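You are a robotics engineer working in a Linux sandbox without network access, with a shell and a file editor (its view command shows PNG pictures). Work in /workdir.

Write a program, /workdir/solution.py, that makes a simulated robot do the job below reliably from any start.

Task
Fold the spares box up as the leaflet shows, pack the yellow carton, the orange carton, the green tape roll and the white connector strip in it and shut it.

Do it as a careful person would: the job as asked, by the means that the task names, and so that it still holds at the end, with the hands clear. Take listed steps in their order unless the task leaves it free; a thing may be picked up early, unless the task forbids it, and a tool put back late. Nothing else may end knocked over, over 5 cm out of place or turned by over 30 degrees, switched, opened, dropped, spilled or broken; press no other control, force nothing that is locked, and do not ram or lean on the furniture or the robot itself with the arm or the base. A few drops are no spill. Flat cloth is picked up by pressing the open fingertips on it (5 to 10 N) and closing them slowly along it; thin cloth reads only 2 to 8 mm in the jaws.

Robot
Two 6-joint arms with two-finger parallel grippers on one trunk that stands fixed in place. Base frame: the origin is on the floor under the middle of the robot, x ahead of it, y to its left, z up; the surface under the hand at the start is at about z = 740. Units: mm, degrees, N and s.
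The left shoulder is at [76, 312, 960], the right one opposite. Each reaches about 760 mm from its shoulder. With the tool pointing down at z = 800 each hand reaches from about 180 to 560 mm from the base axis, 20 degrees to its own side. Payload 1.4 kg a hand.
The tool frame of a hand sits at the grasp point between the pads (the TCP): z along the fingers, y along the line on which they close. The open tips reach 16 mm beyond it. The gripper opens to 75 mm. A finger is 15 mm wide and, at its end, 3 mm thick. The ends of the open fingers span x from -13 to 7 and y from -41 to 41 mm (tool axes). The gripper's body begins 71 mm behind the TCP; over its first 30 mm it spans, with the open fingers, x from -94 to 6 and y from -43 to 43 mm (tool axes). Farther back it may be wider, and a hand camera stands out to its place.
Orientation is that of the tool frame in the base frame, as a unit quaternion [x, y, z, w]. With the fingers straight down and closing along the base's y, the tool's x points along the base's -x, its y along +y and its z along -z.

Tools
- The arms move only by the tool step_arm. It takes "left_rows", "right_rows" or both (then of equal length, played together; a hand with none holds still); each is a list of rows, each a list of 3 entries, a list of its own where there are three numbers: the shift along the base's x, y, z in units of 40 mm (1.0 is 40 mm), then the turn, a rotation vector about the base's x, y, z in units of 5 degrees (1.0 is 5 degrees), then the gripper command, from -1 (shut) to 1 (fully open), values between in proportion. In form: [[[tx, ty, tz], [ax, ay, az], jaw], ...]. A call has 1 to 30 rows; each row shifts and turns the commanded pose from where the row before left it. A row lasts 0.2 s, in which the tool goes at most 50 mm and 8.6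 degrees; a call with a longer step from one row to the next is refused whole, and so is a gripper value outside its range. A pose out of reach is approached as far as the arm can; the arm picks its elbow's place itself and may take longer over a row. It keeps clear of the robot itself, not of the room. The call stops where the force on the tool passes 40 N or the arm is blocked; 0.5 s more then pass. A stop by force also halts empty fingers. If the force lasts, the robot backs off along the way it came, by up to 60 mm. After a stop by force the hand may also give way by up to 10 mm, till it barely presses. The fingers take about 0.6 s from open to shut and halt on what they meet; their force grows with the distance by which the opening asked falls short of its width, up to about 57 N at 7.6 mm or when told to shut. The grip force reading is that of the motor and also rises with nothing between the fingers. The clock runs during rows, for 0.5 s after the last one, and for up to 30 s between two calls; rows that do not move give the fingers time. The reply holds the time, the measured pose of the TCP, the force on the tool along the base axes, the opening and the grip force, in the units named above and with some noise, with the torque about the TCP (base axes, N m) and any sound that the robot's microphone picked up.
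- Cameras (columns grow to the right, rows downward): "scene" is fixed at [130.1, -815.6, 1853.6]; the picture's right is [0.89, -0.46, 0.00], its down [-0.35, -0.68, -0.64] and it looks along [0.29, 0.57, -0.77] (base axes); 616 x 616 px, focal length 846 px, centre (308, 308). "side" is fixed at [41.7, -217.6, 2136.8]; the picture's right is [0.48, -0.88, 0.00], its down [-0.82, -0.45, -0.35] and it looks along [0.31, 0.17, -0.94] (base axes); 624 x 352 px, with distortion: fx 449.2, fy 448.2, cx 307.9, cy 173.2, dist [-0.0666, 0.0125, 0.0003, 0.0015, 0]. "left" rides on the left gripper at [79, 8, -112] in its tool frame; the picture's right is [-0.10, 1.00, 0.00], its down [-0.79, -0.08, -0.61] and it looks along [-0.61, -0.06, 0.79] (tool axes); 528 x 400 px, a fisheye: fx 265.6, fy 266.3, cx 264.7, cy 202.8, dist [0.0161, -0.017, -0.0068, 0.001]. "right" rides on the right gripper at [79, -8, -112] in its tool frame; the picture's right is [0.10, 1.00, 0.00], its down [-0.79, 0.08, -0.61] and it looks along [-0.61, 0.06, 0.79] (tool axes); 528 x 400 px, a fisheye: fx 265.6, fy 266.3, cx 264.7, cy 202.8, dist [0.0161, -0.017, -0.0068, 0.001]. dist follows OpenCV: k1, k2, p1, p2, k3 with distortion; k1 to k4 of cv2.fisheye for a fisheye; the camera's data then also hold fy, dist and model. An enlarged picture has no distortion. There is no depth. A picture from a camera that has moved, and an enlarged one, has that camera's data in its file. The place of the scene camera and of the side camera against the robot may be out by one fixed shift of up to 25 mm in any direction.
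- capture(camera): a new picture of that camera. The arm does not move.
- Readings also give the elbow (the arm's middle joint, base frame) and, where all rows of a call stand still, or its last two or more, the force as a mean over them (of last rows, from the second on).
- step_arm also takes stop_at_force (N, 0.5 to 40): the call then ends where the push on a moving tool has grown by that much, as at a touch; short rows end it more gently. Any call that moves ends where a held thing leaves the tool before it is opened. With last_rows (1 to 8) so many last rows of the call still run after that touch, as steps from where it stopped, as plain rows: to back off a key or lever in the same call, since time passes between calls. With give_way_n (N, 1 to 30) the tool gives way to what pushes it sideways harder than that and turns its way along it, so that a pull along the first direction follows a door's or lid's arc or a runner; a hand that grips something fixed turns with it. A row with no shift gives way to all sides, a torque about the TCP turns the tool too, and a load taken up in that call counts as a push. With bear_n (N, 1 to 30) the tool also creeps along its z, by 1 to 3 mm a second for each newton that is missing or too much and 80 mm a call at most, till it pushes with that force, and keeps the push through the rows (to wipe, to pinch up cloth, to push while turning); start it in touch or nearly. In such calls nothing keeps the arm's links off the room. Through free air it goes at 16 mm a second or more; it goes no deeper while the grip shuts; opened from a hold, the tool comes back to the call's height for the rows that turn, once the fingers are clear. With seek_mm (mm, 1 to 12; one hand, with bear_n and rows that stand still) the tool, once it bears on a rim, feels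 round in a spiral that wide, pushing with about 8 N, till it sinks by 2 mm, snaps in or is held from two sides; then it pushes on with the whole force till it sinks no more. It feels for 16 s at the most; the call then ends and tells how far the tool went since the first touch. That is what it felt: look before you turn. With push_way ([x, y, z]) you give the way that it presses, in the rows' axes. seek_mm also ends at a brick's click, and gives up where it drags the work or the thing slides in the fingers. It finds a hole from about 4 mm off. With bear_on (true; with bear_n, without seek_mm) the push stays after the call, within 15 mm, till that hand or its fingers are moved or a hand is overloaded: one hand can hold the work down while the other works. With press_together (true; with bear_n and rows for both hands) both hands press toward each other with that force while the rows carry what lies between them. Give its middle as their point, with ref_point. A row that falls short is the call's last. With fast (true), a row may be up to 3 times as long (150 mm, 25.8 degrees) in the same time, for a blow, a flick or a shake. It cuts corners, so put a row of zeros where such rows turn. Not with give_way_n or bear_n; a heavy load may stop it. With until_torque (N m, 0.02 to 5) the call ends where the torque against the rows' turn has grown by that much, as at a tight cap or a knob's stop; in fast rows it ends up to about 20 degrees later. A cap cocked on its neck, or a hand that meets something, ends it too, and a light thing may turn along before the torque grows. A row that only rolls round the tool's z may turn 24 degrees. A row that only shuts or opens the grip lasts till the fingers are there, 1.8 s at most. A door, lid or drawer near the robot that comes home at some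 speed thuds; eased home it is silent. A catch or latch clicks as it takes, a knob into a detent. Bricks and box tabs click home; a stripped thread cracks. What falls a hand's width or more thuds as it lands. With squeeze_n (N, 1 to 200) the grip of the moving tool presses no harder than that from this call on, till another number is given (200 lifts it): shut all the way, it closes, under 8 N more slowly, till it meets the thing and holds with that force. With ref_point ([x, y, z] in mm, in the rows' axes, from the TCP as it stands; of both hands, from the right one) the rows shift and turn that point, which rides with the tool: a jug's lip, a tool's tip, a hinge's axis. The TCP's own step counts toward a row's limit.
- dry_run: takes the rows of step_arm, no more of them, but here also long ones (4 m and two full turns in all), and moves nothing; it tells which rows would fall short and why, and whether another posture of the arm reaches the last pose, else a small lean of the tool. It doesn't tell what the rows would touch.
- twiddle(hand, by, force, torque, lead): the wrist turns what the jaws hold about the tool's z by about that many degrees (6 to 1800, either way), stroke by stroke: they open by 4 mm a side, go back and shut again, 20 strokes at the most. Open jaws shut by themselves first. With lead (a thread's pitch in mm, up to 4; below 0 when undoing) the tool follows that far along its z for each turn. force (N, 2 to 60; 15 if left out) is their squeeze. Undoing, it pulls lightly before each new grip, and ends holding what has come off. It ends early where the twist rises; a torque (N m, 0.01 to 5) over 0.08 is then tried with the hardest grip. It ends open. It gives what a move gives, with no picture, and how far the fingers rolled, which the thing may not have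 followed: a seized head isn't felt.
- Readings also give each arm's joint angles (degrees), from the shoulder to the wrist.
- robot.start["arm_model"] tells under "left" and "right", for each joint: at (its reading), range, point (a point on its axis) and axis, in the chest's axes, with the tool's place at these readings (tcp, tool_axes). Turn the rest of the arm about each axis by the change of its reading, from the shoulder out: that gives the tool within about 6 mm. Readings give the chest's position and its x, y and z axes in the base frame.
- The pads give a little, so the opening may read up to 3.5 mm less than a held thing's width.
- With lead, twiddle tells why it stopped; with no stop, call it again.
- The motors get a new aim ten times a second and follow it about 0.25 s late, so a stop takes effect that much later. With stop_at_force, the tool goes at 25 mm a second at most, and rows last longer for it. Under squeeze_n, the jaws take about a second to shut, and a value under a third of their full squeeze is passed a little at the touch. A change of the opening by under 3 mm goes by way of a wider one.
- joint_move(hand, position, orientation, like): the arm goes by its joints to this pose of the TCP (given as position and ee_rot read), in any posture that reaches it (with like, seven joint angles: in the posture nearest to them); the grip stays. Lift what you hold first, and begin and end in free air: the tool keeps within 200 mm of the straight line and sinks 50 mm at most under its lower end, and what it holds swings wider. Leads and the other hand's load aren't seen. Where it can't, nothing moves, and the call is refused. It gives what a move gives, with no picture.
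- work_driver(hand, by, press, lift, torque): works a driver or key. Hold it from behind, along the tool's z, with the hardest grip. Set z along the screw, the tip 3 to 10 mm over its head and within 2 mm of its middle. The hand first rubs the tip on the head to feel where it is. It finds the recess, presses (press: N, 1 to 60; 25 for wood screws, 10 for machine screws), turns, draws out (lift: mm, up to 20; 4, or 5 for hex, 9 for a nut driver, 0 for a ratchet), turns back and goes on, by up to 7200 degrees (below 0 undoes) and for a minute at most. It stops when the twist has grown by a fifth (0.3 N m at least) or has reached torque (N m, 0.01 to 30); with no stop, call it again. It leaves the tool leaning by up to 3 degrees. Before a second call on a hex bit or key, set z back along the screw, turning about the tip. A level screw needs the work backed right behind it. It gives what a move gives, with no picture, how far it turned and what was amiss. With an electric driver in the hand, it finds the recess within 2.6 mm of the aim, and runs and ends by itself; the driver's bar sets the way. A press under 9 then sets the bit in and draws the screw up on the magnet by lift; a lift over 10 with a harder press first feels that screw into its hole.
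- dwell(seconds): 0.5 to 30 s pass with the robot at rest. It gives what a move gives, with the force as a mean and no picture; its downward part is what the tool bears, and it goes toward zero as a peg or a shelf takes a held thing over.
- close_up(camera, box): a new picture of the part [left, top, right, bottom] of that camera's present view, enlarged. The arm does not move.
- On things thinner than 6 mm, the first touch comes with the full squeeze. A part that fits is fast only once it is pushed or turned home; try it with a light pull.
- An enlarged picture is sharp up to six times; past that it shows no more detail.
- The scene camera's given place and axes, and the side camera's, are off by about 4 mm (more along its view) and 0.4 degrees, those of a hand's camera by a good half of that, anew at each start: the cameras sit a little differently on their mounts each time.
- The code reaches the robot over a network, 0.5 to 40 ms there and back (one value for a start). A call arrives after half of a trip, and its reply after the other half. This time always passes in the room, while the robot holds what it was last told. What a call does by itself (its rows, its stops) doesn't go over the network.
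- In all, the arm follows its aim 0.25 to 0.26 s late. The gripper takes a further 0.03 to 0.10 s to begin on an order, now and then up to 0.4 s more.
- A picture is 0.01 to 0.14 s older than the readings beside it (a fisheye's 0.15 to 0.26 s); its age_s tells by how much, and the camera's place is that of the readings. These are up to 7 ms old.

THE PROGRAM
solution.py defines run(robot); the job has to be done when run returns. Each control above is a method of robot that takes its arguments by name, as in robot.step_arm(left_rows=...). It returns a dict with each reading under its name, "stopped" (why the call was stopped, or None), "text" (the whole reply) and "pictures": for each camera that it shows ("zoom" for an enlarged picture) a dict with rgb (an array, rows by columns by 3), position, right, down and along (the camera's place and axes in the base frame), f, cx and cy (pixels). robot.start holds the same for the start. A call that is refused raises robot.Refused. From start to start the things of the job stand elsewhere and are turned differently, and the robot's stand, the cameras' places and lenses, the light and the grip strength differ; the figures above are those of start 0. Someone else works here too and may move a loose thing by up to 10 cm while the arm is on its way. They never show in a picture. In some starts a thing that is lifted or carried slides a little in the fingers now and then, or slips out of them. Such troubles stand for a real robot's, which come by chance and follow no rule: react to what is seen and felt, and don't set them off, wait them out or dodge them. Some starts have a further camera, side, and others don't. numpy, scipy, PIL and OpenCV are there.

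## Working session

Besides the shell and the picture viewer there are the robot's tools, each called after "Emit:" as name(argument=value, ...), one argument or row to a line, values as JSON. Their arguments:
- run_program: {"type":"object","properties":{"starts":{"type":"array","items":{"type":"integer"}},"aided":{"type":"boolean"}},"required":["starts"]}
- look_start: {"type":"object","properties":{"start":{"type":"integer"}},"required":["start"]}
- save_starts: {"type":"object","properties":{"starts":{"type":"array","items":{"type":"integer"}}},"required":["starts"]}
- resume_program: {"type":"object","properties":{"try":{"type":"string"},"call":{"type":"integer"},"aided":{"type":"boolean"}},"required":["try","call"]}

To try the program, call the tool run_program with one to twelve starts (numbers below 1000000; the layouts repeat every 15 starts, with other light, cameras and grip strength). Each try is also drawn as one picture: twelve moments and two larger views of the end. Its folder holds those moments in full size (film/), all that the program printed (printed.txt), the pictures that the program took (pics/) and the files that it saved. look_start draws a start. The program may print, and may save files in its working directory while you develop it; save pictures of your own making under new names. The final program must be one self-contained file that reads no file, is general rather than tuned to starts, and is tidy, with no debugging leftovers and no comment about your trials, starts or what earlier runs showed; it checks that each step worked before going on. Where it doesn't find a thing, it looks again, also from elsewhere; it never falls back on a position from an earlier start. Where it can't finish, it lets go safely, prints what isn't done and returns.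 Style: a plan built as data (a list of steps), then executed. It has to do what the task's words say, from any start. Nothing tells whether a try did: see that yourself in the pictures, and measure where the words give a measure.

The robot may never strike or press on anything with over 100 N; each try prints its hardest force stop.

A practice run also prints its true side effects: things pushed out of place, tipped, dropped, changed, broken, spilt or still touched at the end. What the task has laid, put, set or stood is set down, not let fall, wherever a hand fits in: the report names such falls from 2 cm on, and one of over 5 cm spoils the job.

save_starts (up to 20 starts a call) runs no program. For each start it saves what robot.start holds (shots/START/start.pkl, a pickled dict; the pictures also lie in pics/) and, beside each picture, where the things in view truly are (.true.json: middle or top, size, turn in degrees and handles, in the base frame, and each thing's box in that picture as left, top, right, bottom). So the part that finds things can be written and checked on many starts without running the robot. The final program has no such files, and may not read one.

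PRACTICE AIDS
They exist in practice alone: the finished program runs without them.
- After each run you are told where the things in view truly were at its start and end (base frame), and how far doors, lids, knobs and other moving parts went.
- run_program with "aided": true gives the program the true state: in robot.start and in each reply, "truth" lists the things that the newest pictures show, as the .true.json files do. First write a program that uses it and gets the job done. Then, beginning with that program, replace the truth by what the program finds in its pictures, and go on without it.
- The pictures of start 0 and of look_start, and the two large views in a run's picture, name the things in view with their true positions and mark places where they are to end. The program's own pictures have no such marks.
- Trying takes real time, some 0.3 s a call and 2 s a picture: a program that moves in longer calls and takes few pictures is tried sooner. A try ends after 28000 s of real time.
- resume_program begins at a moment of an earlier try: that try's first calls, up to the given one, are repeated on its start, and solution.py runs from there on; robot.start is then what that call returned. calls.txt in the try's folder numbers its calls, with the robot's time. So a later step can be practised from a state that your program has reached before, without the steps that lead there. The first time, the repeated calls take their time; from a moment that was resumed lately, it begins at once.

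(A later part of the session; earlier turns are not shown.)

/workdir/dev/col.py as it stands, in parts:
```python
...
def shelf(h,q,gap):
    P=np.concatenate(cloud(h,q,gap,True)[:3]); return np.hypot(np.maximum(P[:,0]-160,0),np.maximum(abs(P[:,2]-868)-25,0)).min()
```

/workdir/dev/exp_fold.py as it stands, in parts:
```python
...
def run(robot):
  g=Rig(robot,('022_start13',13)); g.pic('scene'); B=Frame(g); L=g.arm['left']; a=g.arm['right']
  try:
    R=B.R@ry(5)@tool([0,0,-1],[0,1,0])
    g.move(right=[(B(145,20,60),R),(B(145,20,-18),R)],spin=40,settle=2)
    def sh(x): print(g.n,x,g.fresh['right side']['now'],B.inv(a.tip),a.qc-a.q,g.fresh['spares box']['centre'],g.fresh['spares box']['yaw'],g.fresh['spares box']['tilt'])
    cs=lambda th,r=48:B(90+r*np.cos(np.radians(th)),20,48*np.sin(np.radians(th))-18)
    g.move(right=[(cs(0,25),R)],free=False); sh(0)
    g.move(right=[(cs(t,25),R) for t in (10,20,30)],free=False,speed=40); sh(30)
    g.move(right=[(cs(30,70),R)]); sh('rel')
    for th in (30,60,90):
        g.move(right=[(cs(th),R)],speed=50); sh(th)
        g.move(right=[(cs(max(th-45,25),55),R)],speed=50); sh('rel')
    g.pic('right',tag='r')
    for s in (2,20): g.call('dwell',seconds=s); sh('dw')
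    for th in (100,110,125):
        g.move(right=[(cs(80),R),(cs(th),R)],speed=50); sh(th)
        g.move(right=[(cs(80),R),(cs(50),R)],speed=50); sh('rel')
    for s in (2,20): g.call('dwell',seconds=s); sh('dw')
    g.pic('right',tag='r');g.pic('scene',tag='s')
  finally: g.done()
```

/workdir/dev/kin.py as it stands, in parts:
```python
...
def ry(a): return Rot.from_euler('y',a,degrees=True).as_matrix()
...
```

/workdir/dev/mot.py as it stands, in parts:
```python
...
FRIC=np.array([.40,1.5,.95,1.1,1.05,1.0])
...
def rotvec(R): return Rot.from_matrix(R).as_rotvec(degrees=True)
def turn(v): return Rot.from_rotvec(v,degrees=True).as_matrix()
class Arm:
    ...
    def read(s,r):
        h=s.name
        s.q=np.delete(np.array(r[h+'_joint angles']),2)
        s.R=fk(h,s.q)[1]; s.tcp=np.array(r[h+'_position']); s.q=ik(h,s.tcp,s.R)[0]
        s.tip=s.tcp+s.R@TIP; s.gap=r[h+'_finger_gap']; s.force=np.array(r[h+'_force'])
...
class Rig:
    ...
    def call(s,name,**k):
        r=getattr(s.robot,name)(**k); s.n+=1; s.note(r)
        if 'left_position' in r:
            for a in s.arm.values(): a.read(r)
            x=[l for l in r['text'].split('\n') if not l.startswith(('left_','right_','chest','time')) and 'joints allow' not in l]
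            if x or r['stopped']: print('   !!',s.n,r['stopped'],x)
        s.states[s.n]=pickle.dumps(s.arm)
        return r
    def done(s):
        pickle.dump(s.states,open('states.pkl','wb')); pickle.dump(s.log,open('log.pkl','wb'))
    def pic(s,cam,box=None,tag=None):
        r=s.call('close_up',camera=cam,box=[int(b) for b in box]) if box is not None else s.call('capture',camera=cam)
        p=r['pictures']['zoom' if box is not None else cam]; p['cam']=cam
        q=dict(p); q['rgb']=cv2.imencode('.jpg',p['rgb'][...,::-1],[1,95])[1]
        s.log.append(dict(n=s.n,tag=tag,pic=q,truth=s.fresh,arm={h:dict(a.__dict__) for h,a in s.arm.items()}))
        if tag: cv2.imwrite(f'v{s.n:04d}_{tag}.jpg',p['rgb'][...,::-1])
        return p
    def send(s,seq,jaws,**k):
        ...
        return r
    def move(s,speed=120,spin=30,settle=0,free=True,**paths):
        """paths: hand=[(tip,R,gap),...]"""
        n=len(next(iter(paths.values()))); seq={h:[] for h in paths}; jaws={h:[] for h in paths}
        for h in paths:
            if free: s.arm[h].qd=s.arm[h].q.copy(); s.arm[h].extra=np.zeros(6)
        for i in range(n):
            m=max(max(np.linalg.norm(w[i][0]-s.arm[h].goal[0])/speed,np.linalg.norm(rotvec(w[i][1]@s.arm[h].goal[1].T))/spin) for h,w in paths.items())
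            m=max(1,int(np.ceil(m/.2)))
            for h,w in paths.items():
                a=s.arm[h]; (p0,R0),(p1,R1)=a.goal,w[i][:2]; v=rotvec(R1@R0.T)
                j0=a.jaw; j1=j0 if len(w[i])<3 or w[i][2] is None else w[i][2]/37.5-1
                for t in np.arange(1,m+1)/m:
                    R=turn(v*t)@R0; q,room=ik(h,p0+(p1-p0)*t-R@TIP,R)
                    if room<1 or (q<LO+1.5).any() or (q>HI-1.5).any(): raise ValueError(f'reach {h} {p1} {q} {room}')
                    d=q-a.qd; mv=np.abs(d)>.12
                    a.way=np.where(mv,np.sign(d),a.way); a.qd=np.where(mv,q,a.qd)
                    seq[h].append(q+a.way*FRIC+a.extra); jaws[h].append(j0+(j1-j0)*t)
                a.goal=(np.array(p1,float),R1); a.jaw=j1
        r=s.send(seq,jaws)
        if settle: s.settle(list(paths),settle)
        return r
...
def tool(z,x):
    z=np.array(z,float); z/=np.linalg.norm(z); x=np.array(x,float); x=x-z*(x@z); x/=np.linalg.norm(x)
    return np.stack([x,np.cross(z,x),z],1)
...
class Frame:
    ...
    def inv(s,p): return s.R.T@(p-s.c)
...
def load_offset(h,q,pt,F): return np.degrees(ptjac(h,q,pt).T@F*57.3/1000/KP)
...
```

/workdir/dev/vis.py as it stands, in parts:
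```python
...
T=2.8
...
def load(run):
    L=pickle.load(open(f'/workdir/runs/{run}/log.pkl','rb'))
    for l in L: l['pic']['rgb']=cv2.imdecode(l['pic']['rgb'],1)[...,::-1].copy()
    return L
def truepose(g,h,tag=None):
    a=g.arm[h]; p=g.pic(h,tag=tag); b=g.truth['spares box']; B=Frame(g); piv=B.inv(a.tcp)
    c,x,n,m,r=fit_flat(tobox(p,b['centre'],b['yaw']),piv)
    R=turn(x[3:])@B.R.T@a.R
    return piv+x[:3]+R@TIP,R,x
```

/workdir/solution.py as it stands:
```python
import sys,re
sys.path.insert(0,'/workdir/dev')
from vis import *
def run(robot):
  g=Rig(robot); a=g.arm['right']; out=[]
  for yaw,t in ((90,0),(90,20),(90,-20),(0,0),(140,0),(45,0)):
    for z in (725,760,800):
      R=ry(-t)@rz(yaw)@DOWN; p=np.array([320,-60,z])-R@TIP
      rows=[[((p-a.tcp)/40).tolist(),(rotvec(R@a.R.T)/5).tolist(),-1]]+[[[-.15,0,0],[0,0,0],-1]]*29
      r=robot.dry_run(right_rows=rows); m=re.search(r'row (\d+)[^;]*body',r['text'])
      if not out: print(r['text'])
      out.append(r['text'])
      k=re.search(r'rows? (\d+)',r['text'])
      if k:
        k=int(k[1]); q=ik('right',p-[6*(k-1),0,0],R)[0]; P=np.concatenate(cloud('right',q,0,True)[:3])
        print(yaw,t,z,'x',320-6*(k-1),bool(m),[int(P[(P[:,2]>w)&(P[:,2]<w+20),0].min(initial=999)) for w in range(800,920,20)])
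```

Emit:
run_program(
  starts=[9],
  aided=true,
)

```text
start 9: the program ran to its end; ended at 0 s after 18 calls; force stops 0; side effects: none; picture: runs/023_start9/film.png
truly, at the start (base frame, mm): spares box middle [418.0, -276.0, 741.0], turned -22.0 degrees; yellow carton middle [521.0, 165.0, 749.0], turned -141.0 degrees; spares box inside top [418.0, -274.0, 743.0], turned -22.0 degrees; orange carton middle [353.0, 222.0, 749.0], turned -65.0 degrees; green tape roll middle [304.0, -20.0, 749.0], turned 19.0 degrees; white connector strip middle [407.0, 74.0, 748.0], turned -154.0 degrees; coffee grinder middle [445.0, 465.0, 808.0], turned -90.0 degrees; brass thumb nut middle [305.0, 465.0, 747.0], turned -90.0 degrees; ring burr middle [305.0, 540.0, 752.0], turned -90.0 degrees; rusty burr middle [305.0, 375.0, 755.0], turned -90.0 degrees; hopper lid middle [420.0, 625.0, 754.0], turned -90.0 degrees; new burr middle [350.0, 305.0, 755.0], turned -90.0 degrees; spares box left back ear middle [354.0, -137.0, 741.0], turned to 0.0 degrees (shut 90.0, open 0.0); spares box left side middle [315.0, -235.0, 741.0], turned to 0.0 degrees (shut 90.0, open 0.0); bean hopper middle [545.0, 615.0, 775.0], turned -90.0 degrees; scrap tray middle [490.0, 300.0, 751.0], turned -90.0 degrees
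truly, at the end (base frame, mm): spares box middle [418.0, -276.0, 741.0], turned -22.0 degrees; yellow carton middle [521.0, 165.0, 749.0], turned -141.0 degrees; spares box inside top [418.0, -274.0, 743.0], turned -22.0 degrees; orange carton middle [353.0, 222.0, 749.0], turned -65.0 degrees; green tape roll middle [304.0, -20.0, 749.0], turned 19.0 degrees; white connector strip middle [407.0, 74.0, 748.0], turned -154.0 degrees; coffee grinder middle [445.0, 465.0, 808.0], turned -90.0 degrees; brass thumb nut middle [305.0, 465.0, 747.0], turned -90.0 degrees; ring burr middle [305.0, 540.0, 752.0], turned -90.0 degrees; rusty burr middle [305.0, 375.0, 755.0], turned -90.0 degrees; hopper lid middle [420.0, 625.0, 754.0], turned -90.0 degrees; new burr middle [350.0, 305.0, 755.0], turned -90.0 degrees; spares box left back ear middle [354.0, -137.0, 741.0], turned to 0.0 degrees (shut 90.0, open 0.0); spares box left side middle [315.0, -235.0, 741.0], turned to 0.0 degrees (shut 90.0, open 0.0); bean hopper middle [545.0, 615.0, 775.0], turned -90.0 degrees; scrap tray middle [490.0, 300.0, 751.0], turned -90.0 degrees
truly, parts that move: spares box left back ear turns from 90 (shut) to 0 (open) degrees: 0 at the start, 0 to 0 on the way, 0 at the end; spares box left side turns from 90 (shut) to 0 (open) degrees: 0 at the start, 0 to 0 on the way, 0 at the end
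right hand would fall short: row 18, 19, 20, 21, 22, 23, 24, 25, 26, 27, 28, 29, 30 (row 18: the arm would meet the robot's body; short by 9.0 mm and 0.0 degrees; no clear posture reaches the last pose from here)
90 0 725 x 218 True [175, 175, 189, 189, 189, 189]
90 0 760 x 218 True [203, 197, 175, 175, 189, 189]
90 0 800 x 218 True [212, 209, 203, 197, 175, 175]
90 20 725 x 236 True [158, 167, 157, 153, 144, 134]
90 20 760 x 248 True [206, 174, 170, 174, 169, 160]
90 20 800 x 248 True [235, 221, 206, 174, 170, 174]
90 -20 725 x 194 True [182, 186, 190, 212, 222, 224]
90 -20 760 x 194 True [197, 199, 182, 186, 208, 217]
90 -20 800 x 194 True [191, 195, 197, 199, 182, 186]
0 0 725 x 254 True [246, 248, 151, 151, 151, 269]
0 0 760 x 164 True [156, 156, 156, 158, 61, 61]
0 0 800 x 164 True [157, 157, 156, 156, 156, 158]
140 0 725 x 272 True [172, 172, 209, 209, 209, 209]
140 0 760 x 272 True [218, 191, 172, 172, 209, 209]
140 0 800 x 242 True [222, 207, 188, 161, 142, 142]
45 0 725 x 230 True [195, 195, 144, 144, 144, 232]
45 0 760 x 206 True [190, 185, 171, 171, 120, 120]
45 0 800 x 206 True [197, 194, 190, 185, 171, 171]
```

```bash
cd /workdir; sed -i 's/P\[:,0\]-160,0),np.maximum(abs(P\[:,2\]-868)-25,0)/P[:,0]-172,0),np.maximum(abs(P[:,2]-845)-30,0)/' dev/col.py; cp dev/exp_fold.py solution.py; sed -i 's/ry(5)/ry(2)/; s/B(145,20/B(143,20/g; s/cs(30,70)/cs(30,60)/' solution.py; python3 dev/mock.py 13 | tail -1
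```

```text
Traceback (most recent call last):
  File "/workdir/dev/mock.py", line 32, in <module>
    runpy.run_path('/workdir/solution.py')['run'](Mock(int(sys.argv[1]) if not res else int(res[0].split('start')[1]),res)); print('MOCK OK')
    ~~~~~~~~~~~~~~~~~~~~~~~~~~~~~~~~~~~~~~~~~~~~~^^^^^^^^^^^^^^^^^^^^^^^^^^^^^^^^^^^^^^^^^^^^^^^^^^^^^^^^^^^^^^^^^^^^^^^^^^
  File "/workdir/solution.py", line 8, in run
    g.move(right=[(B(143,20,60),R),(B(143,20,-18),R)],spin=40,settle=2)
    ~~~~~~^^^^^^^^^^^^^^^^^^^^^^^^^^^^^^^^^^^^^^^^^^^^^^^^^^^^^^^^^^^^^
  File "/workdir/dev/mot.py", line 93, in move
    r=s.send(seq,jaws)
  File "/workdir/dev/mot.py", line 66, in send
    if shelf(h,x[h],s.arm[h].gap)<8: raise ValueError('shelf')
                                     ^^^^^^^^^^^^^^^^^^^^^^^^^
ValueError: shelf
```

```bash
cd /workdir; sed -i 's/g.move(right=\[(B(143,20,60),R),/g.move(right=[(B(100,150,60),R),(B(143,20,60),R),/; s/R=B.R@ry(2)/R=rz(-9)@B.R@ry(2)/' solution.py; sed -i 's/.gap)<8: raise/.gap)<2: raise/' dev/mot.py; python3 dev/mock.py 13 | tail -1
```

```text
Traceback (most recent call last):
  File "/workdir/dev/mock.py", line 32, in <module>
    runpy.run_path('/workdir/solution.py')['run'](Mock(int(sys.argv[1]) if not res else int(res[0].split('start')[1]),res)); print('MOCK OK')
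    ~~~~~~~~~~~~~~~~~~~~~~~~~~~~~~~~~~~~~~~~~~~~~^^^^^^^^^^^^^^^^^^^^^^^^^^^^^^^^^^^^^^^^^^^^^^^^^^^^^^^^^^^^^^^^^^^^^^^^^^
  File "/workdir/solution.py", line 8, in run
    g.move(right=[(B(100,150,60),R),(B(143,20,60),R),(B(143,20,-18),R)],spin=40,settle=2)
    ~~~~~~^^^^^^^^^^^^^^^^^^^^^^^^^^^^^^^^^^^^^^^^^^^^^^^^^^^^^^^^^^^^^^^^^^^^^^^^^^^^^^^
  File "/workdir/dev/mot.py", line 93, in move
    r=s.send(seq,jaws)
  File "/workdir/dev/mot.py", line 66, in send
    if shelf(h,x[h],s.arm[h].gap)<2: raise ValueError('shelf')
                                     ^^^^^^^^^^^^^^^^^^^^^^^^^
ValueError: shelf
```

```bash
cd /workdir; sed -i 's/B(143,20/B(142,65/g; s/np.radians(th)),20,/np.radians(th)),65,/' solution.py; python3 dev/mock.py 13 | tail -1
```

```text
MOCK OK
```

Emit:
resume_program(
  try="022_start13",
  call=13,
  aided=true,
)

```text
start 13: the program ran to its end; ended at 108 s after 28 calls; force stops 0; side effects: sb box is still touched; picture: runs/024_start13/film.png
truly, at the start (base frame, mm): spares box middle [417.0, -60.0, 741.0], turned -160.0 degrees; yellow carton middle [424.0, 275.0, 749.0], turned 62.0 degrees; spares box inside top [417.0, -62.0, 743.0], turned -160.0 degrees; orange carton middle [338.0, 176.0, 749.0], turned 48.0 degrees; green tape roll middle [539.0, 280.0, 749.0], turned -80.0 degrees; white connector strip middle [645.0, 115.0, 748.0], turned 134.0 degrees; rusty burr middle [355.0, 525.0, 755.0], turned -90.0 degrees; brass thumb nut middle [355.0, 615.0, 747.0], turned -90.0 degrees; ring burr middle [355.0, 690.0, 752.0], turned -90.0 degrees; spares box right side middle [313.0, -98.0, 741.0], turned to 0.0 degrees (shut 90.0, open 0.0); spares box right front ear middle [276.0, 3.0, 741.0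], turned to -0.0 degrees (shut 90.0, open 0.0); new burr middle [400.0, 455.0, 755.0], turned -90.0 degrees; coffee grinder middle [495.0, 615.0, 808.0], turned -90.0 degrees; spares box front wall middle [380.0, 39.0, 741.0], turned to -0.0 degrees (shut 90.0, open 0.0); spares box right back ear middle [349.0, -197.0, 741.0], turned to 0.0 degrees (shut 90.0, open 0.0); spares box wall top middle [371.0, 65.0, 741.0], turned to -0.0 degrees (shut 90.0, open 0.0)
truly, at the end (base frame, mm): spares box middle [383.0, -53.0, 741.0], turned -168.0 degrees; yellow carton middle [424.0, 275.0, 749.0], turned 62.0 degrees; spares box inside top [384.0, -55.0, 743.0], turned -168.0 degrees; orange carton middle [338.0, 176.0, 749.0], turned 48.0 degrees; green tape roll middle [539.0, 280.0, 749.0], turned -80.0 degrees; white connector strip middle [645.0, 115.0, 748.0], turned 134.0 degrees; spares box front wall middle [361.0, 50.0, 742.0], turned to 0.1 degrees (shut 90.0, open 0.0); spares box right back ear middle [297.0, -179.0, 742.0], turned to 0.0 degrees (shut 90.0, open 0.0); spares box right side middle [275.0, -76.0, 742.0], turned to 1.0 degrees (shut 90.0, open 0.0); spares box wall top middle [356.0, 77.0, 742.0], turned to -0.0 degrees (shut 90.0, open 0.0); spares box left front ear middle [469.0, 75.0, 742.0], turned to 0.1 degrees (shut 90.0, open 0.0); spares box left side middle [492.0, -30.0, 742.0], turned to 0.1 degrees (shut 90.0, open 0.0); spares box inner wall middle [350.0, 103.0, 742.0], turned to -0.0 degrees (shut 90.0, open 0.0); spares box back wall middle [405.0, -157.0, 741.0], turned to 0.0 degrees (shut 90.0, open 0.0); spares box right front ear middle [253.0, 29.0, 742.0], turned to 0.0 degrees (shut 90.0, open 0.0); spares box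 right lid wing middle [328.0, -279.0, 742.0], turned to 0.1 degrees (shut 90.0, open 0.0)
truly, parts that move: spares box right side turns from 90 (shut) to 0 (open) degrees: 0 at the start, -0.1 to 8.3 on the way, 1 at the end; spares box right front ear turns from 90 (shut) to 0 (open) degrees: -0 at the start, -0 to -0 on the way, 0 at the end; spares box front wall turns from 90 (shut) to 0 (open) degrees: -0 at the start, -0 to 0.1 on the way, 0.1 at the end; spares box right back ear turns from 90 (shut) to 0 (open) degrees: 0 at the start, 0 to 0.1 on the way, 0 at the end; spares box wall top turns from 90 (shut) to 0 (open) degrees: -0 at the start, -0 to -0 on the way, -0 at the end; spares box right lid wing turns from 90 (shut) to 0 (open) degrees: 0.2 at the start, 0.1 to 0.2 on the way, 0.1 at the end; spares box lid turns from 90 (shut) to 0 (open) degrees: 0 at the start, -0.1 to 0 on the way, -0.1 at the end; spares box inner wall turns from 90 (shut) to 0 (open) degrees: -0 at the start, -0 to -0 on the way, -0 at the end
20 0 -0.1 [141.5  77.6 -19. ] [-0.9  0.6 -3.1 -6.   2.1 -1.8] [382.0, -53.0, 741.0] -169.0 0
21 30 8.3 [132.7  76.6   2.6] [-0.6 -2.6 -3.3 -4.4  1.8 -1.5] [383.0, -53.0, 741.0] -168.0 0
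22 rel 1.1 [142.5  66.8   4.2] [ 0.4 -1.8  0.7 -0.7  0.7  1. ] [383.0, -53.0, 741.0] -168.0 0
23 30 1.1 [134.7  66.4   3.3] [-0.5  1.1 -1.3  1.3 -1.  -1.1] [383.0, -53.0, 741.0] -168.0 0
24 rel 1.1 [142.5  66.5   0.9] [ 0.5 -1.6  0.5 -0.9 -0.8  1. ] [383.0, -53.0, 741.0] -168.0 0
25 60 1.1 [113.6  66.6  22.7] [-0.2 -1.9 -0.7  0.8  0.9 -0.7] [383.0, -53.0, 741.0] -168.0 0
26 rel 1.1 [143.7  67.8   0.9] [ 0.7  1.2  0.8 -1.6 -0.6  1.1] [383.0, -53.0, 741.0] -168.0 0
27 90 1.1 [90.9 67.4 28. ] [-0.3  1.2 -1.2  1.3  0.7 -0.8] [383.0, -53.0, 741.0] -168.0 0
28 rel 1.1 [131.1  66.2  14.5] [ 0.6 -1.6  0.6 -0.9 -0.7  0.9] [383.0, -53.0, 741.0] -168.0 0
30 dw 1.1 [131.4  66.2  14.5] [ 0.5 -1.6  0.6 -1.  -0.7  0.9] [383.0, -53.0, 741.0] -168.0 0
31 dw 1.1 [132.4  66.   14.9] [ 0.4 -1.3  0.4 -0.9 -0.7  0.8] [383.0, -53.0, 741.0] -168.0 0
32 100 1.0 [82.8 66.4 26.6] [-0.5  1.2 -1.4  1.6  0.8 -0.9] [383.0, -53.0, 741.0] -168.0 0
33 rel 1.0 [123.   65.3  17.3] [ 0.4 -1.8  1.  -1.3 -0.8  0.7] [383.0, -53.0, 741.0] -168.0 0
34 110 1.0 [74.6 68.1 24.9] [-0.2  1.2 -1.2  1.2  0.8 -0.6] [383.0, -53.0, 741.0] -168.0 0
35 rel 1.0 [122.6  66.9  16.6] [ 0.8 -1.6  0.4 -0.7 -0.5  1.3] [383.0, -53.0, 741.0] -168.0 0
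36 125 1.0 [62.8 65.5 17.4] [-0.3  0.8 -0.9  1.5 -0.9 -0.6] [383.0, -53.0, 741.0] -168.0 0
37 rel 1.0 [121.3  66.5  16.8] [ 0.6 -2.   1.  -1.   1.1  1.2] [383.0, -53.0, 741.0] -168.0 0
38 dw 1.0 [121.5  66.5  16.8] [ 0.6 -1.9  0.8 -0.9  1.1  1.1] [383.0, -53.0, 741.0] -168.0 0
39 dw 1.0 [122.5  66.4  17.1] [ 0.4 -1.6  0.5 -0.7  1.   1.1] [383.0, -53.0, 741.0] -168.0 0
```

```bash
cd /workdir; python3 - <<'E'
s=open('/workdir/dev/mot.py').read()
s=s.replace("def move(s,speed=120,spin=30,settle=0,free=True,**paths):","def move(s,speed=120,spin=30,settle=0,free=True,load=None,opt={},**paths):")
s=s.replace("                    seq[h].append(q+a.way*FRIC+a.extra)","                    if load and h in load: a.extra=load_offset(h,q,p0+(p1-p0)*t+R@load[h][1],np.array(load[h][0],float))\n                    seq[h].append(q+a.way*FRIC+a.extra)")
s=s.replace("        r=s.send(seq,jaws)\n","        r=s.send(seq,jaws,**opt)\n")
open('/workdir/dev/mot.py','w').write(s)
E
cat > solution.py <<'E'
import sys
sys.path.insert(0,'/workdir/dev')
from vis import *
def run(robot):
  g=Rig(robot); h='right'; g.pic('scene'); B=Frame(g); a=g.arm[h]
  try:
    for ui,t,N,F,steps in ((80,2.3,20,12,(5,10,20,35)),(80,2.3,25,20,(35,)),(68,1.8,25,15,(30,))):
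      B=Frame(g); R0=tool([0,0,-1],[0,1,0]); cor=np.zeros(3); Q=np.eye(3); gap=min(74,142-ui)
      def P(w,t,gap,jaw=None):
        R=B.R@Q.T@ry(t)@R0
        return (B(*(np.array([ui,0,w])-cor))+R[:,1]*gap/2,R,gap if jaw is None else jaw)
      fin=lambda: a.tip-a.R[:,1]*a.gap/2
      def sh(x):
        tp,R,X=truepose(g,h); f=tp-R[:,1]*a.gap/2
        print(g.n,x,f,'gap',a.gap,'ang',g.fresh['right side']['now'],'rot',rotvec(R@R0.T),a.qc-a.q,g.fresh['spares box']['centre'],g.fresh['spares box']['yaw'])
        return f,R,X
      g.move(right=[P(60,t,gap),P(12,t,gap)],settle=1,spin=40)
      f,R,x=sh('a'); Q=turn(x[3:]); cor=f-B.inv(fin())
      g.move(right=[P(5,t,gap)],settle=1); sh('b')
      ld=lambda gap:{h:([0,0,-N],np.array([0,-gap/2,0]))}
      g.move(right=[P(-2,t,gap)],free=False,speed=15)
      g.move(right=[P(0,t,gap)],free=False,load=ld(gap)); f,R,x=sh('p')
      g.move(right=[P(0,t,134.5-ui,0)]*6,free=False,load=ld(gap),opt=dict(squeeze_n=F)); sh('sq'); gp=a.gap
      g.pic(h,[150,130,380,305],tag='sq')
      t0=0
      for th in steps:
        g.move(right=[P(0,t-x,gp,0) for x in np.arange(t0+5,th+1,5)],free=False,load=ld(gp)); t0=th
        print(g.n,th,a.gap,g.fresh['right side']['now'],a.qc-a.q)
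      g.pic(h,tag='up')
      if g.fresh['right side']['now']>15: break
      a.goal=(a.tip,a.R); g.move(right=[(a.tip+[0,0,30],a.R,60)])
  finally: g.done()
E
python3 dev/mock.py 13 | tail -1
```

```text
MOCK OK
```

Emit:
run_program(
  starts=[13],
  aided=true,
)

```text
start 13: the program ran to its end; ended at 42 s after 40 calls; force stops 0; side effects: sb box is still touched; sb box right side is still touched; picture: runs/025_start13/film.png
truly, at the start (base frame, mm): spares box middle [417.0, -60.0, 741.0], turned -160.0 degrees; yellow carton middle [424.0, 275.0, 749.0], turned 62.0 degrees; spares box inside top [417.0, -62.0, 743.0], turned -160.0 degrees; orange carton middle [338.0, 176.0, 749.0], turned 48.0 degrees; green tape roll middle [539.0, 280.0, 749.0], turned -80.0 degrees; white connector strip middle [645.0, 115.0, 748.0], turned 134.0 degrees; rusty burr middle [355.0, 525.0, 755.0], turned -90.0 degrees; brass thumb nut middle [355.0, 615.0, 747.0], turned -90.0 degrees; ring burr middle [355.0, 690.0, 752.0], turned -90.0 degrees; spares box right side middle [313.0, -98.0, 741.0], turned to 0.0 degrees (shut 90.0, open 0.0); spares box right front ear middle [276.0, 3.0, 741.0], turned to -0.0 degrees (shut 90.0, open 0.0); new burr middle [400.0, 455.0, 755.0], turned -90.0 degrees; coffee grinder middle [495.0, 615.0, 808.0], turned -90.0 degrees; spares box front wall middle [380.0, 39.0, 741.0], turned to -0.0 degrees (shut 90.0, open 0.0); spares box right back ear middle [349.0, -197.0, 741.0], turned to 0.0 degrees (shut 90.0, open 0.0); spares box wall top middle [371.0, 65.0, 741.0], turned to -0.0 degrees (shut 90.0, open 0.0)
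truly, at the end (base frame, mm): spares box middle [416.0, -60.0, 741.0], turned -160.0 degrees; yellow carton middle [424.0, 275.0, 749.0], turned 62.0 degrees; spares box inside top [417.0, -62.0, 743.0], turned -160.0 degrees; orange carton middle [338.0, 176.0, 749.0], turned 48.0 degrees; green tape roll middle [539.0, 280.0, 749.0], turned -80.0 degrees; white connector strip middle [645.0, 115.0, 748.0], turned 134.0 degrees; spares box right side middle [317.0, -96.0, 756.0], turned to 37.9 degrees (shut 90.0, open 0.0); spares box right back ear middle [353.0, -195.0, 756.0], turned to 0.1 degrees (shut 90.0, open 0.0); spares box right front ear middle [280.0, 5.0, 756.0], turned to -0.0 degrees (shut 90.0, open 0.0); spares box back wall middle [452.0, -159.0, 742.0], turned to 0.5 degrees (shut 90.0, open 0.0); spares box front wall middle [380.0, 39.0, 742.0], turned to 0.5 degrees (shut 90.0, open 0.0); spares box wall top middle [371.0, 65.0, 742.0], turned to -0.0 degrees (shut 90.0, open 0.0); spares box inner wall middle [362.0, 90.0, 742.0], turned to -0.0 degrees (shut 90.0, open 0.0); spares box right lid wing middle [393.0, -291.0, 742.0], turned to 0.2 degrees (shut 90.0, open 0.0); spares box left side middle [520.0, -22.0, 742.0], turned to 0.0 degrees (shut 90.0, open 0.0); rusty burr middle [355.0, 525.0, 755.0], turned -90.0 degrees
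truly, parts that move: spares box right side turns from 90 (shut) to 0 (open) degrees: 0 at the start, 0 to 37.9 on the way, 37.9 at the end; spares box right front ear turns from 90 (shut) to 0 (open) degrees: -0 at the start, -0 to -0 on the way, -0 at the end; spares box front wall turns from 90 (shut) to 0 (open) degrees: -0 at the start, -0 to 0.5 on the way, 0.5 at the end; spares box right back ear turns from 90 (shut) to 0 (open) degrees: 0 at the start, 0 to 0.1 on the way, 0.1 at the end; spares box wall top turns from 90 (shut) to 0 (open) degrees: -0 at the start, -0 to -0 on the way, -0 at the end; spares box back wall turns from 90 (shut) to 0 (open) degrees: -0 at the start, -0 to 0.5 on the way, 0.5 at the end; spares box inner wall turns from 90 (shut) to 0 (open) degrees: 0 at the start, 0 to 0 on the way, -0 at the end; spares box right lid wing turns from 90 (shut) to 0 (open) degrees: 0 at the start, 0 to 0.2 on the way, 0.2 at the end
5 a [74.4 -2.1  9.2] gap 62.4 ang 0.0 rot [2.1 3.2 3.7] [ 0.1 -1.5 -1.3 -0.6  0.8 -0.6] [417.0, -60.0, 741.0] -160.0
8 b [80.4 -0.7  5. ] gap 62.4 ang 0.0 rot [-0.1  2.6 -0.1] [-0.5 -1.6 -1.  -0.8 -0.9  0.7] [417.0, -60.0, 741.0] -160.0
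11 p [80.9 -0.2 -0. ] gap 62.1 ang 0.0 rot [-0.   2.4 -0.1] [-0.2  2.9  3.   2.5 -6.2  1.1] [416.0, -60.0, 741.0] -160.0
13 sq [80.8 -0.9 -0.3] gap 53.7 ang 0.4 rot [ 0.5  1.9 -0.2] [-0.4  5.5  2.2  1.6 -6.4 -1. ] [415.0, -61.0, 741.0] -160.0
15 5 53.2 5.1 [-0.9  5.6  1.4  0.  -6.2 -2. ]
16 10 52.9 11.1 [-0.7  5.7  1.4 -2.3 -5.1 -2.4]
17 20 32.8 3.5 [-0.3  5.4  1.5 -5.6 -3.8 -2.4]
18 35 0.0 3.5 [-0.3  5.5  0.6 -8.9 -2.6 -2.9]
26 a [77.  -2.3  7.4] gap 62.8 ang 3.5 rot [2.2 3.  3.2] [-0.3 -1.7  0.7 -0.9  0.8 -0.9] [415.0, -60.0, 741.0] -160.0
32 b [78.9 -0.7  5.8] gap 62.8 ang 3.5 rot [ 0.2  2.6 -0.3] [-0.4 -1.5  0.8  0.9  0.7  0.7] [415.0, -60.0, 741.0] -160.0
35 p [80.5  0.3 -1.4] gap 62.8 ang 3.5 rot [ 0.2  2.7 -0.4] [-0.5  4.   3.5  3.3 -5.9  1. ] [415.0, -60.0, 741.0] -160.0
37 sq [80.8 -0.2 -1.7] gap 53.7 ang 3.7 rot [ 0.8  2.1 -0.4] [-0.7  6.4  2.5  2.4 -6.1 -1. ] [413.0, -61.0, 741.0] -160.0
39 35 44.6 37.9 [ -0.7   6.5   1.2 -17.2  -1.6  -5.7]
```

```bash
cd /workdir; cp solution.py dev/exp_pinch.py; cat > solution.py <<'E'
import sys
sys.path.insert(0,'/workdir/dev')
from vis import *
def run(robot):
  g=Rig(robot,('025_start13',39)); h='right'; g.pic('scene'); B=Frame(g); a=g.arm[h]
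  try:
      R0=tool([0,0,-1],[0,1,0]); f0=B.inv(a.tip-a.R[:,1]*a.gap/2); Q=turn([2,.7,3.4])
      def P(du,dw,t,gap,jaw=None):
        R=B.R@Q.T@ry(t)@R0
        return (B(*(f0+[du,0,dw]))+R[:,1]*gap/2,R,gap if jaw is None else jaw)
      def sh(x): print(g.n,x,'gap',a.gap,'ang',g.fresh['right side']['now'],B.inv(a.tip)-f0,g.fresh['spares box']['centre'],g.fresh['spares box']['yaw'],g.fresh['spares box']['tilt'])
      ld=lambda gap,N=15:{h:([0,0,-N],np.array([0,-gap/2,0]))}
      for t,gp in ((-25,35),(-15,20),(-5,8)):
        g.move(right=[P(0,0,t,gp)]*2,free=False,load=ld(gp)); sh(t)
      g.pic(h,tag='up')
      g.move(right=[P(0,3,0,8)]); sh('unload')
      g.move(right=[P(-20,15,0,70)]); sh('open'); g.pic(h,tag='open')
      for s in (2,20): g.call('dwell',seconds=s); sh('dw')
      for th in (15,30,45,58):
        G=lambda th,gap,r=14:(B(*(f0+[5-r*np.sin(np.radians(th)),0,r*np.cos(np.radians(th))])),B.R@Q.T@ry(-th)@R0,gap)
        g.move(right=[G(0,50),G(0,0),G(0,0),G(0,0),G(0,0),G(0,0)]); sh('grip')
        g.move(right=[G(x,0) for x in np.linspace(0,th,5)],free=False,load=ld(0,5)); sh(th)
        g.move(right=[G(th*.7,20,18),G(th*.4,50,25),G(th*.4,60,25)]); sh('open')
        g.call('dwell',seconds=10); sh('dw')
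      for s in (30,30,30): g.call('dwell',seconds=s); sh('dw')
      g.pic(h,tag='end')
  finally: g.done()
E
python3 dev/mock.py 13 | tail -1
```

```text
58 grip gap 0.0 ang 3.7 [ 4.9 -0.1 14.2] [413.0, -61.0, 741.0] -160.0 0Traceback (most recent call last):
  File "/workdir/dev/mock.py", line 32, in <module>
    runpy.run_path('/workdir/solution.py')['run'](Mock(int(sys.argv[1]) if not res else int(res[0].split('start')[1]),res)); print('MOCK OK')
    ~~~~~~~~~~~~~~~~~~~~~~~~~~~~~~~~~~~~~~~~~~~~~^^^^^^^^^^^^^^^^^^^^^^^^^^^^^^^^^^^^^^^^^^^^^^^^^^^^^^^^^^^^^^^^^^^^^^^^^^
  File "/workdir/solution.py", line 22, in run
    g.move(right=[G(x,0) for x in np.linspace(0,th,5)],free=False,load=ld(0,5)); sh(th)
    ~~~~~~^^^^^^^^^^^^^^^^^^^^^^^^^^^^^^^^^^^^^^^^^^^^^^^^^^^^^^^^^^^^^^^^^^^^^
  File "/workdir/dev/mot.py", line 88, in move
    if room<1 or (q<LO+1.5).any() or (q>HI-1.5).any(): raise ValueError(f'reach {h} {p1} {q} {room}')
                                                       ^^^^^^^^^^^^^^^^^^^^^^^^^^^^^^^^^^^^^^^^^^^^^^
ValueError: reach right [344.4 -89.  746. ] [ 36.7  70.1  54.5  87.8  77.2 -74.2] 32.192965707680344
```

```bash
cd /workdir; sed -i 's/(15,30,45,58)/(12,25,40)/' solution.py; python3 dev/mock.py 13 | tail -1
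```

```text
58 grip gap 0.0 ang 3.7 [ 4.9 -0.1 14.2] [413.0, -61.0, 741.0] -160.0 0Traceback (most recent call last):
  File "/workdir/dev/mock.py", line 32, in <module>
    runpy.run_path('/workdir/solution.py')['run'](Mock(int(sys.argv[1]) if not res else int(res[0].split('start')[1]),res)); print('MOCK OK')
    ~~~~~~~~~~~~~~~~~~~~~~~~~~~~~~~~~~~~~~~~~~~~~^^^^^^^^^^^^^^^^^^^^^^^^^^^^^^^^^^^^^^^^^^^^^^^^^^^^^^^^^^^^^^^^^^^^^^^^^^
  File "/workdir/solution.py", line 22, in run
    g.move(right=[G(x,0) for x in np.linspace(0,th,5)],free=False,load=ld(0,5)); sh(th)
    ~~~~~~^^^^^^^^^^^^^^^^^^^^^^^^^^^^^^^^^^^^^^^^^^^^^^^^^^^^^^^^^^^^^^^^^^^^^
  File "/workdir/dev/mot.py", line 88, in move
    if room<1 or (q<LO+1.5).any() or (q>HI-1.5).any(): raise ValueError(f'reach {h} {p1} {q} {room}')
                                                       ^^^^^^^^^^^^^^^^^^^^^^^^^^^^^^^^^^^^^^^^^^^^^^
ValueError: reach right [345.5 -88.6 745. ] [ 36.6  72.   51.4  90.2  76.9 -74.6] 27.52102405671235
```

Emit:
resume_program(
  try="025_start13",
  call=39,
  aided=true,
)

```text
start 13: the program crashed; ended at 117 s after 19 calls; force stops 0; side effects: none; picture: runs/026_start13/film.png
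truly, at the start (base frame, mm): spares box middle [417.0, -60.0, 741.0], turned -160.0 degrees; yellow carton middle [424.0, 275.0, 749.0], turned 62.0 degrees; spares box inside top [417.0, -62.0, 743.0], turned -160.0 degrees; orange carton middle [338.0, 176.0, 749.0], turned 48.0 degrees; green tape roll middle [539.0, 280.0, 749.0], turned -80.0 degrees; white connector strip middle [645.0, 115.0, 748.0], turned 134.0 degrees; rusty burr middle [355.0, 525.0, 755.0], turned -90.0 degrees; brass thumb nut middle [355.0, 615.0, 747.0], turned -90.0 degrees; ring burr middle [355.0, 690.0, 752.0], turned -90.0 degrees; spares box right side middle [313.0, -98.0, 741.0], turned to 0.0 degrees (shut 90.0, open 0.0); spares box right front ear middle [276.0, 3.0, 741.0], turned to -0.0 degrees (shut 90.0, open 0.0); new burr middle [400.0, 455.0, 755.0], turned -90.0 degrees; coffee grinder middle [495.0, 615.0, 808.0], turned -90.0 degrees; spares box front wall middle [380.0, 39.0, 741.0], turned to -0.0 degrees (shut 90.0, open 0.0); spares box right back ear middle [349.0, -197.0, 741.0], turned to 0.0 degrees (shut 90.0, open 0.0); spares box wall top middle [371.0, 65.0, 741.0], turned to -0.0 degrees (shut 90.0, open 0.0)
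truly, at the end (base frame, mm): spares box middle [482.0, -54.0, 741.0], turned -166.0 degrees; yellow carton middle [424.0, 275.0, 749.0], turned 62.0 degrees; spares box inside top [482.0, -55.0, 743.0], turned -166.0 degrees; orange carton middle [338.0, 176.0, 749.0], turned 48.0 degrees; green tape roll middle [539.0, 280.0, 749.0], turned -80.0 degrees; white connector strip middle [645.0, 115.0, 748.0], turned 134.0 degrees; spares box right side middle [375.0, -80.0, 746.0], turned to 11.7 degrees (shut 90.0, open 0.0); spares box right back ear middle [401.0, -182.0, 746.0], turned to 0.1 degrees (shut 90.0, open 0.0); spares box right front ear middle [349.0, 24.0, 746.0], turned to -0.0 degrees (shut 90.0, open 0.0); spares box back wall middle [507.0, -156.0, 742.0], turned to 0.0 degrees (shut 90.0, open 0.0); spares box front wall middle [457.0, 49.0, 742.0], turned to 0.1 degrees (shut 90.0, open 0.0); spares box wall top middle [450.0, 76.0, 742.0], turned to -0.0 degrees (shut 90.0, open 0.0); spares box right lid wing middle [435.0, -281.0, 742.0], turned to 0.8 degrees (shut 90.0, open 0.0); rusty burr middle [355.0, 525.0, 755.0], turned -90.0 degrees; brass thumb nut middle [355.0, 615.0, 747.0], turned -90.0 degrees; spares box inner wall middle [444.0, 102.0, 742.0], turned to -0.0 degrees (shut 90.0, open 0.0)
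truly, parts that move: spares box right side turns from 90 (shut) to 0 (open) degrees: 0 at the start, 0 to 37.9 on the way, 11.7 at the end; spares box right front ear turns from 90 (shut) to 0 (open) degrees: -0 at the start, -0 to -0 on the way, -0 at the end; spares box front wall turns from 90 (shut) to 0 (open) degrees: -0 at the start, -0 to 0.5 on the way, 0.1 at the end; spares box right back ear turns from 90 (shut) to 0 (open) degrees: 0 at the start, 0 to 0.1 on the way, 0.1 at the end; spares box wall top turns from 90 (shut) to 0 (open) degrees: -0 at the start, -0 to -0 on the way, -0 at the end; spares box back wall turns from 90 (shut) to 0 (open) degrees: -0 at the start, -0 to 0.9 on the way, 0 at the end; spares box inner wall turns from 90 (shut) to 0 (open) degrees: 0 at the start, 0 to 0 on the way, -0 at the end; spares box right lid wing turns from 90 (shut) to 0 (open) degrees: 0 at the start, 0 to 0.8 on the way, 0.8 at the end
41 -25 gap 44.0 ang 30.1 [21.  -1.5 11.6] [416.0, -60.0, 741.0] -160.0 0
42 -15 gap 43.7 ang 21.8 [22.8 -1.1  7.6] [416.0, -60.0, 741.0] -160.0 0
43 -5 gap 43.7 ang 12.9 [24.1 -0.2  3.1] [416.0, -60.0, 742.0] -160.0 0
45 unload gap 19.8 ang 15.7 [7.  2.7 7.1] [444.0, -53.0, 741.0] -160.0 0
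46 open gap 69.8 ang 15.8 [16.5 -1.3 13.9] [445.0, -53.0, 741.0] -160.0 0
48 dw gap 69.8 ang 15.8 [16.9 -1.4 13.9] [445.0, -53.0, 741.0] -160.0 0
49 dw gap 69.8 ang 15.8 [18.7 -1.7 14.4] [445.0, -53.0, 741.0] -160.0 0
50 grip gap 0.0 ang 14.5 [ 5.   2.6 12.1] [454.0, -50.0, 741.0] -161.0 0
51 12 gap 0.0 ang 6.6 [ 2.4 -0.6  4.1] [461.0, -49.0, 746.0] -163.0 3
52 open gap 59.5 ang 11.9 [ 4.   0.6 24.3] [474.0, -53.0, 742.0] -165.0 0
53 dw gap 59.5 ang 11.9 [ 4.9  0.5 24.3] [474.0, -53.0, 742.0] -165.0 0
54 grip gap 0.0 ang 11.9 [ 7.2  1.2 12.3] [474.0, -53.0, 742.0] -165.0 0
55 25 gap 0.0 ang 9.2 [-7.  -4.5  0.4] [481.0, -54.0, 741.0] -166.0 0
56 open gap 60.4 ang 11.7 [ 2.4  0.1 22.8] [482.0, -54.0, 741.0] -166.0 0
57 dw gap 60.4 ang 11.7 [ 3.3  0.1 23.1] [482.0, -54.0, 741.0] -166.0 0
58 grip gap 0.1 ang 11.7 [ 7.1  0.8 12.7] [482.0, -54.0, 741.0] -166.0 0
Traceback (most recent call last):
  File "solution.py", line 22, in run
    g.move(right=[G(x,0) for x in np.linspace(0,th,5)],free=False,load=ld(0,5)); sh(th)
    ~~~~~~^^^^^^^^^^^^^^^^^^^^^^^^^^^^^^^^^^^^^^^^^^^^^^^^^^^^^^^^^^^^^^^^^^^^^
  File "/workdir/dev/mot.py", line 88, in move
    if room<1 or (q<LO+1.5).any() or (q>HI-1.5).any(): raise ValueError(f'reach {h} {p1} {q} {room}')
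                                                       ^^^^^^^^^^^^^^^^^^^^^^^^^^^^^^^^^^^^^^^^^^^^^^
ValueError: reach right [333.5 -92.2 753.6] [ 37.1  67.4  58.8  87.3  76.6 -74.1] 39.378762719358406
```

```bash
cd /workdir; cat > solution.py <<'E'
import sys
sys.path.insert(0,'/workdir/dev')
from vis import *
def run(robot):
  g=Rig(robot,('025_start13',39)); h='right'; g.pic('scene'); B=Frame(g); a=g.arm[h]
  try:
      R0=tool([0,0,-1],[0,1,0]); Q=turn([2,.7,3.4]); cor=np.array([-3,-1.5,-3.5])
      def P(u,w,t,gap,jaw=None):
        R=B.R@Q.T@ry(t)@R0
        return (B(*([u,0,w]-cor))+R[:,1]*gap/2,R,gap if jaw is None else jaw)
      ang=lambda: g.fresh['right side']['now']
      def sh(x): print(g.n,x,'gap',a.gap,'ang',ang(),B.inv(a.tip-a.R[:,1]*a.gap/2)+cor,g.fresh['spares box']['centre'],g.fresh['spares box']['yaw'],g.fresh['spares box']['tilt'])
      ld=lambda gap,N=15:{h:([0,0,-N],np.array([0,-gap/2,0]))}
      g.move(right=[P(84,3,-32,45,0)]*2,free=False,load=ld(45,2)); sh('unl')
      g.move(right=[P(78,8,-30,70)]); sh('open')
      for k in range(3):
        B=Frame(g); e=86.5+48*np.cos(np.radians(ang())); ui=e-66
        g.move(right=[P(ui,8,0,75),P(ui,0,0,75)],speed=40); g.move(right=[P(ui,0,0,75)],free=False,load=ld(75))
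        g.move(right=[P(ui,0,0,66,0)]*5,free=False,load=ld(66),opt=dict(squeeze_n=9)); sh('sq')
        if a.gap<15: break
        g.move(right=[P(ui,0,-t,66-t*.25,0) for t in range(5,31,5)],free=False,load=ld(60)); sh('rot')
        g.move(right=[P(ui,3,-30,a.gap,0)]*2,free=False,load=ld(45,2))
        g.move(right=[P(ui,8,-25,75)]); sh('open')
      g.pic(h,tag='up')
      for th in (0,10,20,33):
        B=Frame(g); G=lambda th,gap,r=14:(B(*([86.5-r*np.sin(np.radians(th)),0,r*np.cos(np.radians(th))]-cor)),B.R@Q.T@ry(-th)@R0,gap)
        g.move(right=[G(-5,60),G(-5,0),G(-5,0),G(-5,0),G(-5,0),G(-5,0)],opt=dict(squeeze_n=40)); sh('grip')
        g.move(right=[G(x,0) for x in np.linspace(0,th,5)],free=False,load=ld(0,5)); sh(th)
        g.move(right=[G(th*.7,20,18),G(th*.3,50,22),G(th*.3,60,22)]); sh('open')
        g.call('dwell',seconds=10); sh('dw')
      for s in (30,30,30): g.call('dwell',seconds=s); sh('dw')
      g.pic(h,tag='end')
  finally: g.done()
E
python3 dev/mock.py 13 | tail -1
```

```text
MOCK OK
```

Emit:
resume_program(
  try="025_start13",
  call=39,
  aided=true,
)

```text
start 13: the program crashed; ended at 71 s after 18 calls; force stops 0; side effects: sb box is still touched; sb box right side is still touched; picture: runs/027_start13/film.png
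truly, at the start (base frame, mm): spares box middle [417.0, -60.0, 741.0], turned -160.0 degrees; yellow carton middle [424.0, 275.0, 749.0], turned 62.0 degrees; spares box inside top [417.0, -62.0, 743.0], turned -160.0 degrees; orange carton middle [338.0, 176.0, 749.0], turned 48.0 degrees; green tape roll middle [539.0, 280.0, 749.0], turned -80.0 degrees; white connector strip middle [645.0, 115.0, 748.0], turned 134.0 degrees; rusty burr middle [355.0, 525.0, 755.0], turned -90.0 degrees; brass thumb nut middle [355.0, 615.0, 747.0], turned -90.0 degrees; ring burr middle [355.0, 690.0, 752.0], turned -90.0 degrees; spares box right side middle [313.0, -98.0, 741.0], turned to 0.0 degrees (shut 90.0, open 0.0); spares box right front ear middle [276.0, 3.0, 741.0], turned to -0.0 degrees (shut 90.0, open 0.0); new burr middle [400.0, 455.0, 755.0], turned -90.0 degrees; coffee grinder middle [495.0, 615.0, 808.0], turned -90.0 degrees; spares box front wall middle [380.0, 39.0, 741.0], turned to -0.0 degrees (shut 90.0, open 0.0); spares box right back ear middle [349.0, -197.0, 741.0], turned to 0.0 degrees (shut 90.0, open 0.0); spares box wall top middle [371.0, 65.0, 741.0], turned to -0.0 degrees (shut 90.0, open 0.0)
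truly, at the end (base frame, mm): spares box middle [453.0, -49.0, 741.0], turned -163.0 degrees; yellow carton middle [424.0, 275.0, 749.0], turned 62.0 degrees; spares box inside top [453.0, -51.0, 743.0], turned -163.0 degrees; orange carton middle [338.0, 176.0, 749.0], turned 48.0 degrees; green tape roll middle [539.0, 280.0, 749.0], turned -80.0 degrees; white connector strip middle [645.0, 115.0, 748.0], turned 134.0 degrees; spares box right side middle [350.0, -82.0, 753.0], turned to 29.6 degrees (shut 90.0, open 0.0); spares box right back ear middle [382.0, -182.0, 753.0], turned to 0.1 degrees (shut 90.0, open 0.0); spares box right front ear middle [318.0, 21.0, 753.0], turned to -0.0 degrees (shut 90.0, open 0.0); spares box back wall middle [484.0, -150.0, 741.0], turned to 0.1 degrees (shut 90.0, open 0.0); spares box front wall middle [421.0, 52.0, 742.0], turned to 0.3 degrees (shut 90.0, open 0.0); spares box wall top middle [413.0, 78.0, 742.0], turned to -0.0 degrees (shut 90.0, open 0.0); spares box inner wall middle [405.0, 103.0, 742.0], turned to -0.0 degrees (shut 90.0, open 0.0); spares box right lid wing middle [420.0, -279.0, 742.0], turned to 0.2 degrees (shut 90.0, open 0.0); spares box left side middle [558.0, -16.0, 742.0], turned to 0.1 degrees (shut 90.0, open 0.0); rusty burr middle [355.0, 525.0, 755.0], turned -90.0 degrees
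truly, parts that move: spares box right side turns from 90 (shut) to 0 (open) degrees: 0 at the start, 0 to 60.1 on the way, 29.6 at the end; spares box right front ear turns from 90 (shut) to 0 (open) degrees: -0 at the start, -0 to -0 on the way, -0 at the end; spares box front wall turns from 90 (shut) to 0 (open) degrees: -0 at the start, -0 to 0.5 on the way, 0.3 at the end; spares box right back ear turns from 90 (shut) to 0 (open) degrees: 0 at the start, 0 to 0.1 on the way, 0.1 at the end; spares box wall top turns from 90 (shut) to 0 (open) degrees: -0 at the start, -0 to -0 on the way, -0 at the end; spares box back wall turns from 90 (shut) to 0 (open) degrees: 0.5 at the start, 0 to 0.5 on the way, 0.1 at the end; spares box inner wall turns from 90 (shut) to 0 (open) degrees: -0 at the start, -0 to -0 on the way, -0 at the end; spares box right lid wing turns from 90 (shut) to 0 (open) degrees: 0.2 at the start, 0.2 to 0.2 on the way, 0.2 at the end
41 unl gap 24.2 ang 15.0 [92.9 -2.3  6.1] [418.0, -60.0, 741.0] -160.0 0
42 open gap 69.5 ang 15.0 [81.9  3.8  6.3] [421.0, -60.0, 741.0] -161.0 0
45 sq gap 65.5 ang 15.1 [72.1  2.9 -3.9] [421.0, -60.0, 741.0] -161.0 0
46 rot gap 49.9 ang 50.2 [77.5  0.4  0.7] [425.0, -58.0, 741.0] -161.0 0
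48 open gap 75.0 ang 24.1 [71.5  2.5  3.7] [434.0, -56.0, 741.0] -162.0 0
51 sq gap 55.6 ang 24.7 [75.3  4.6 -3.4] [438.0, -56.0, 741.0] -162.0 0
52 rot gap 45.2 ang 60.1 [77.2  2.2  0.7] [440.0, -55.0, 741.0] -163.0 0
54 open gap 75.2 ang 28.7 [67.1  0.8  6.1] [451.0, -50.0, 742.0] -162.0 0
57 sq gap 54.8 ang 29.6 [76.3  3.4 -3.7] [453.0, -49.0, 741.0] -163.0 0
Traceback (most recent call last):
  File "solution.py", line 21, in run
    g.move(right=[P(ui,0,-t,66-t*.25,0) for t in range(5,31,5)],free=False,load=ld(60)); sh('rot')
    ~~~~~~^^^^^^^^^^^^^^^^^^^^^^^^^^^^^^^^^^^^^^^^^^^^^^^^^^^^^^^^^^^^^^^^^^^^^^^^^^^^^
  File "/workdir/dev/mot.py", line 88, in move
    if room<1 or (q<LO+1.5).any() or (q>HI-1.5).any(): raise ValueError(f'reach {h} {p1} {q} {room}')
                                                       ^^^^^^^^^^^^^^^^^^^^^^^^^^^^^^^^^^^^^^^^^^^^^^
ValueError: reach right [364.9 -78.5 758.5] [ 36.2  70.8  48.   89.6  77.5 -72.1] 22.853557612421525
```

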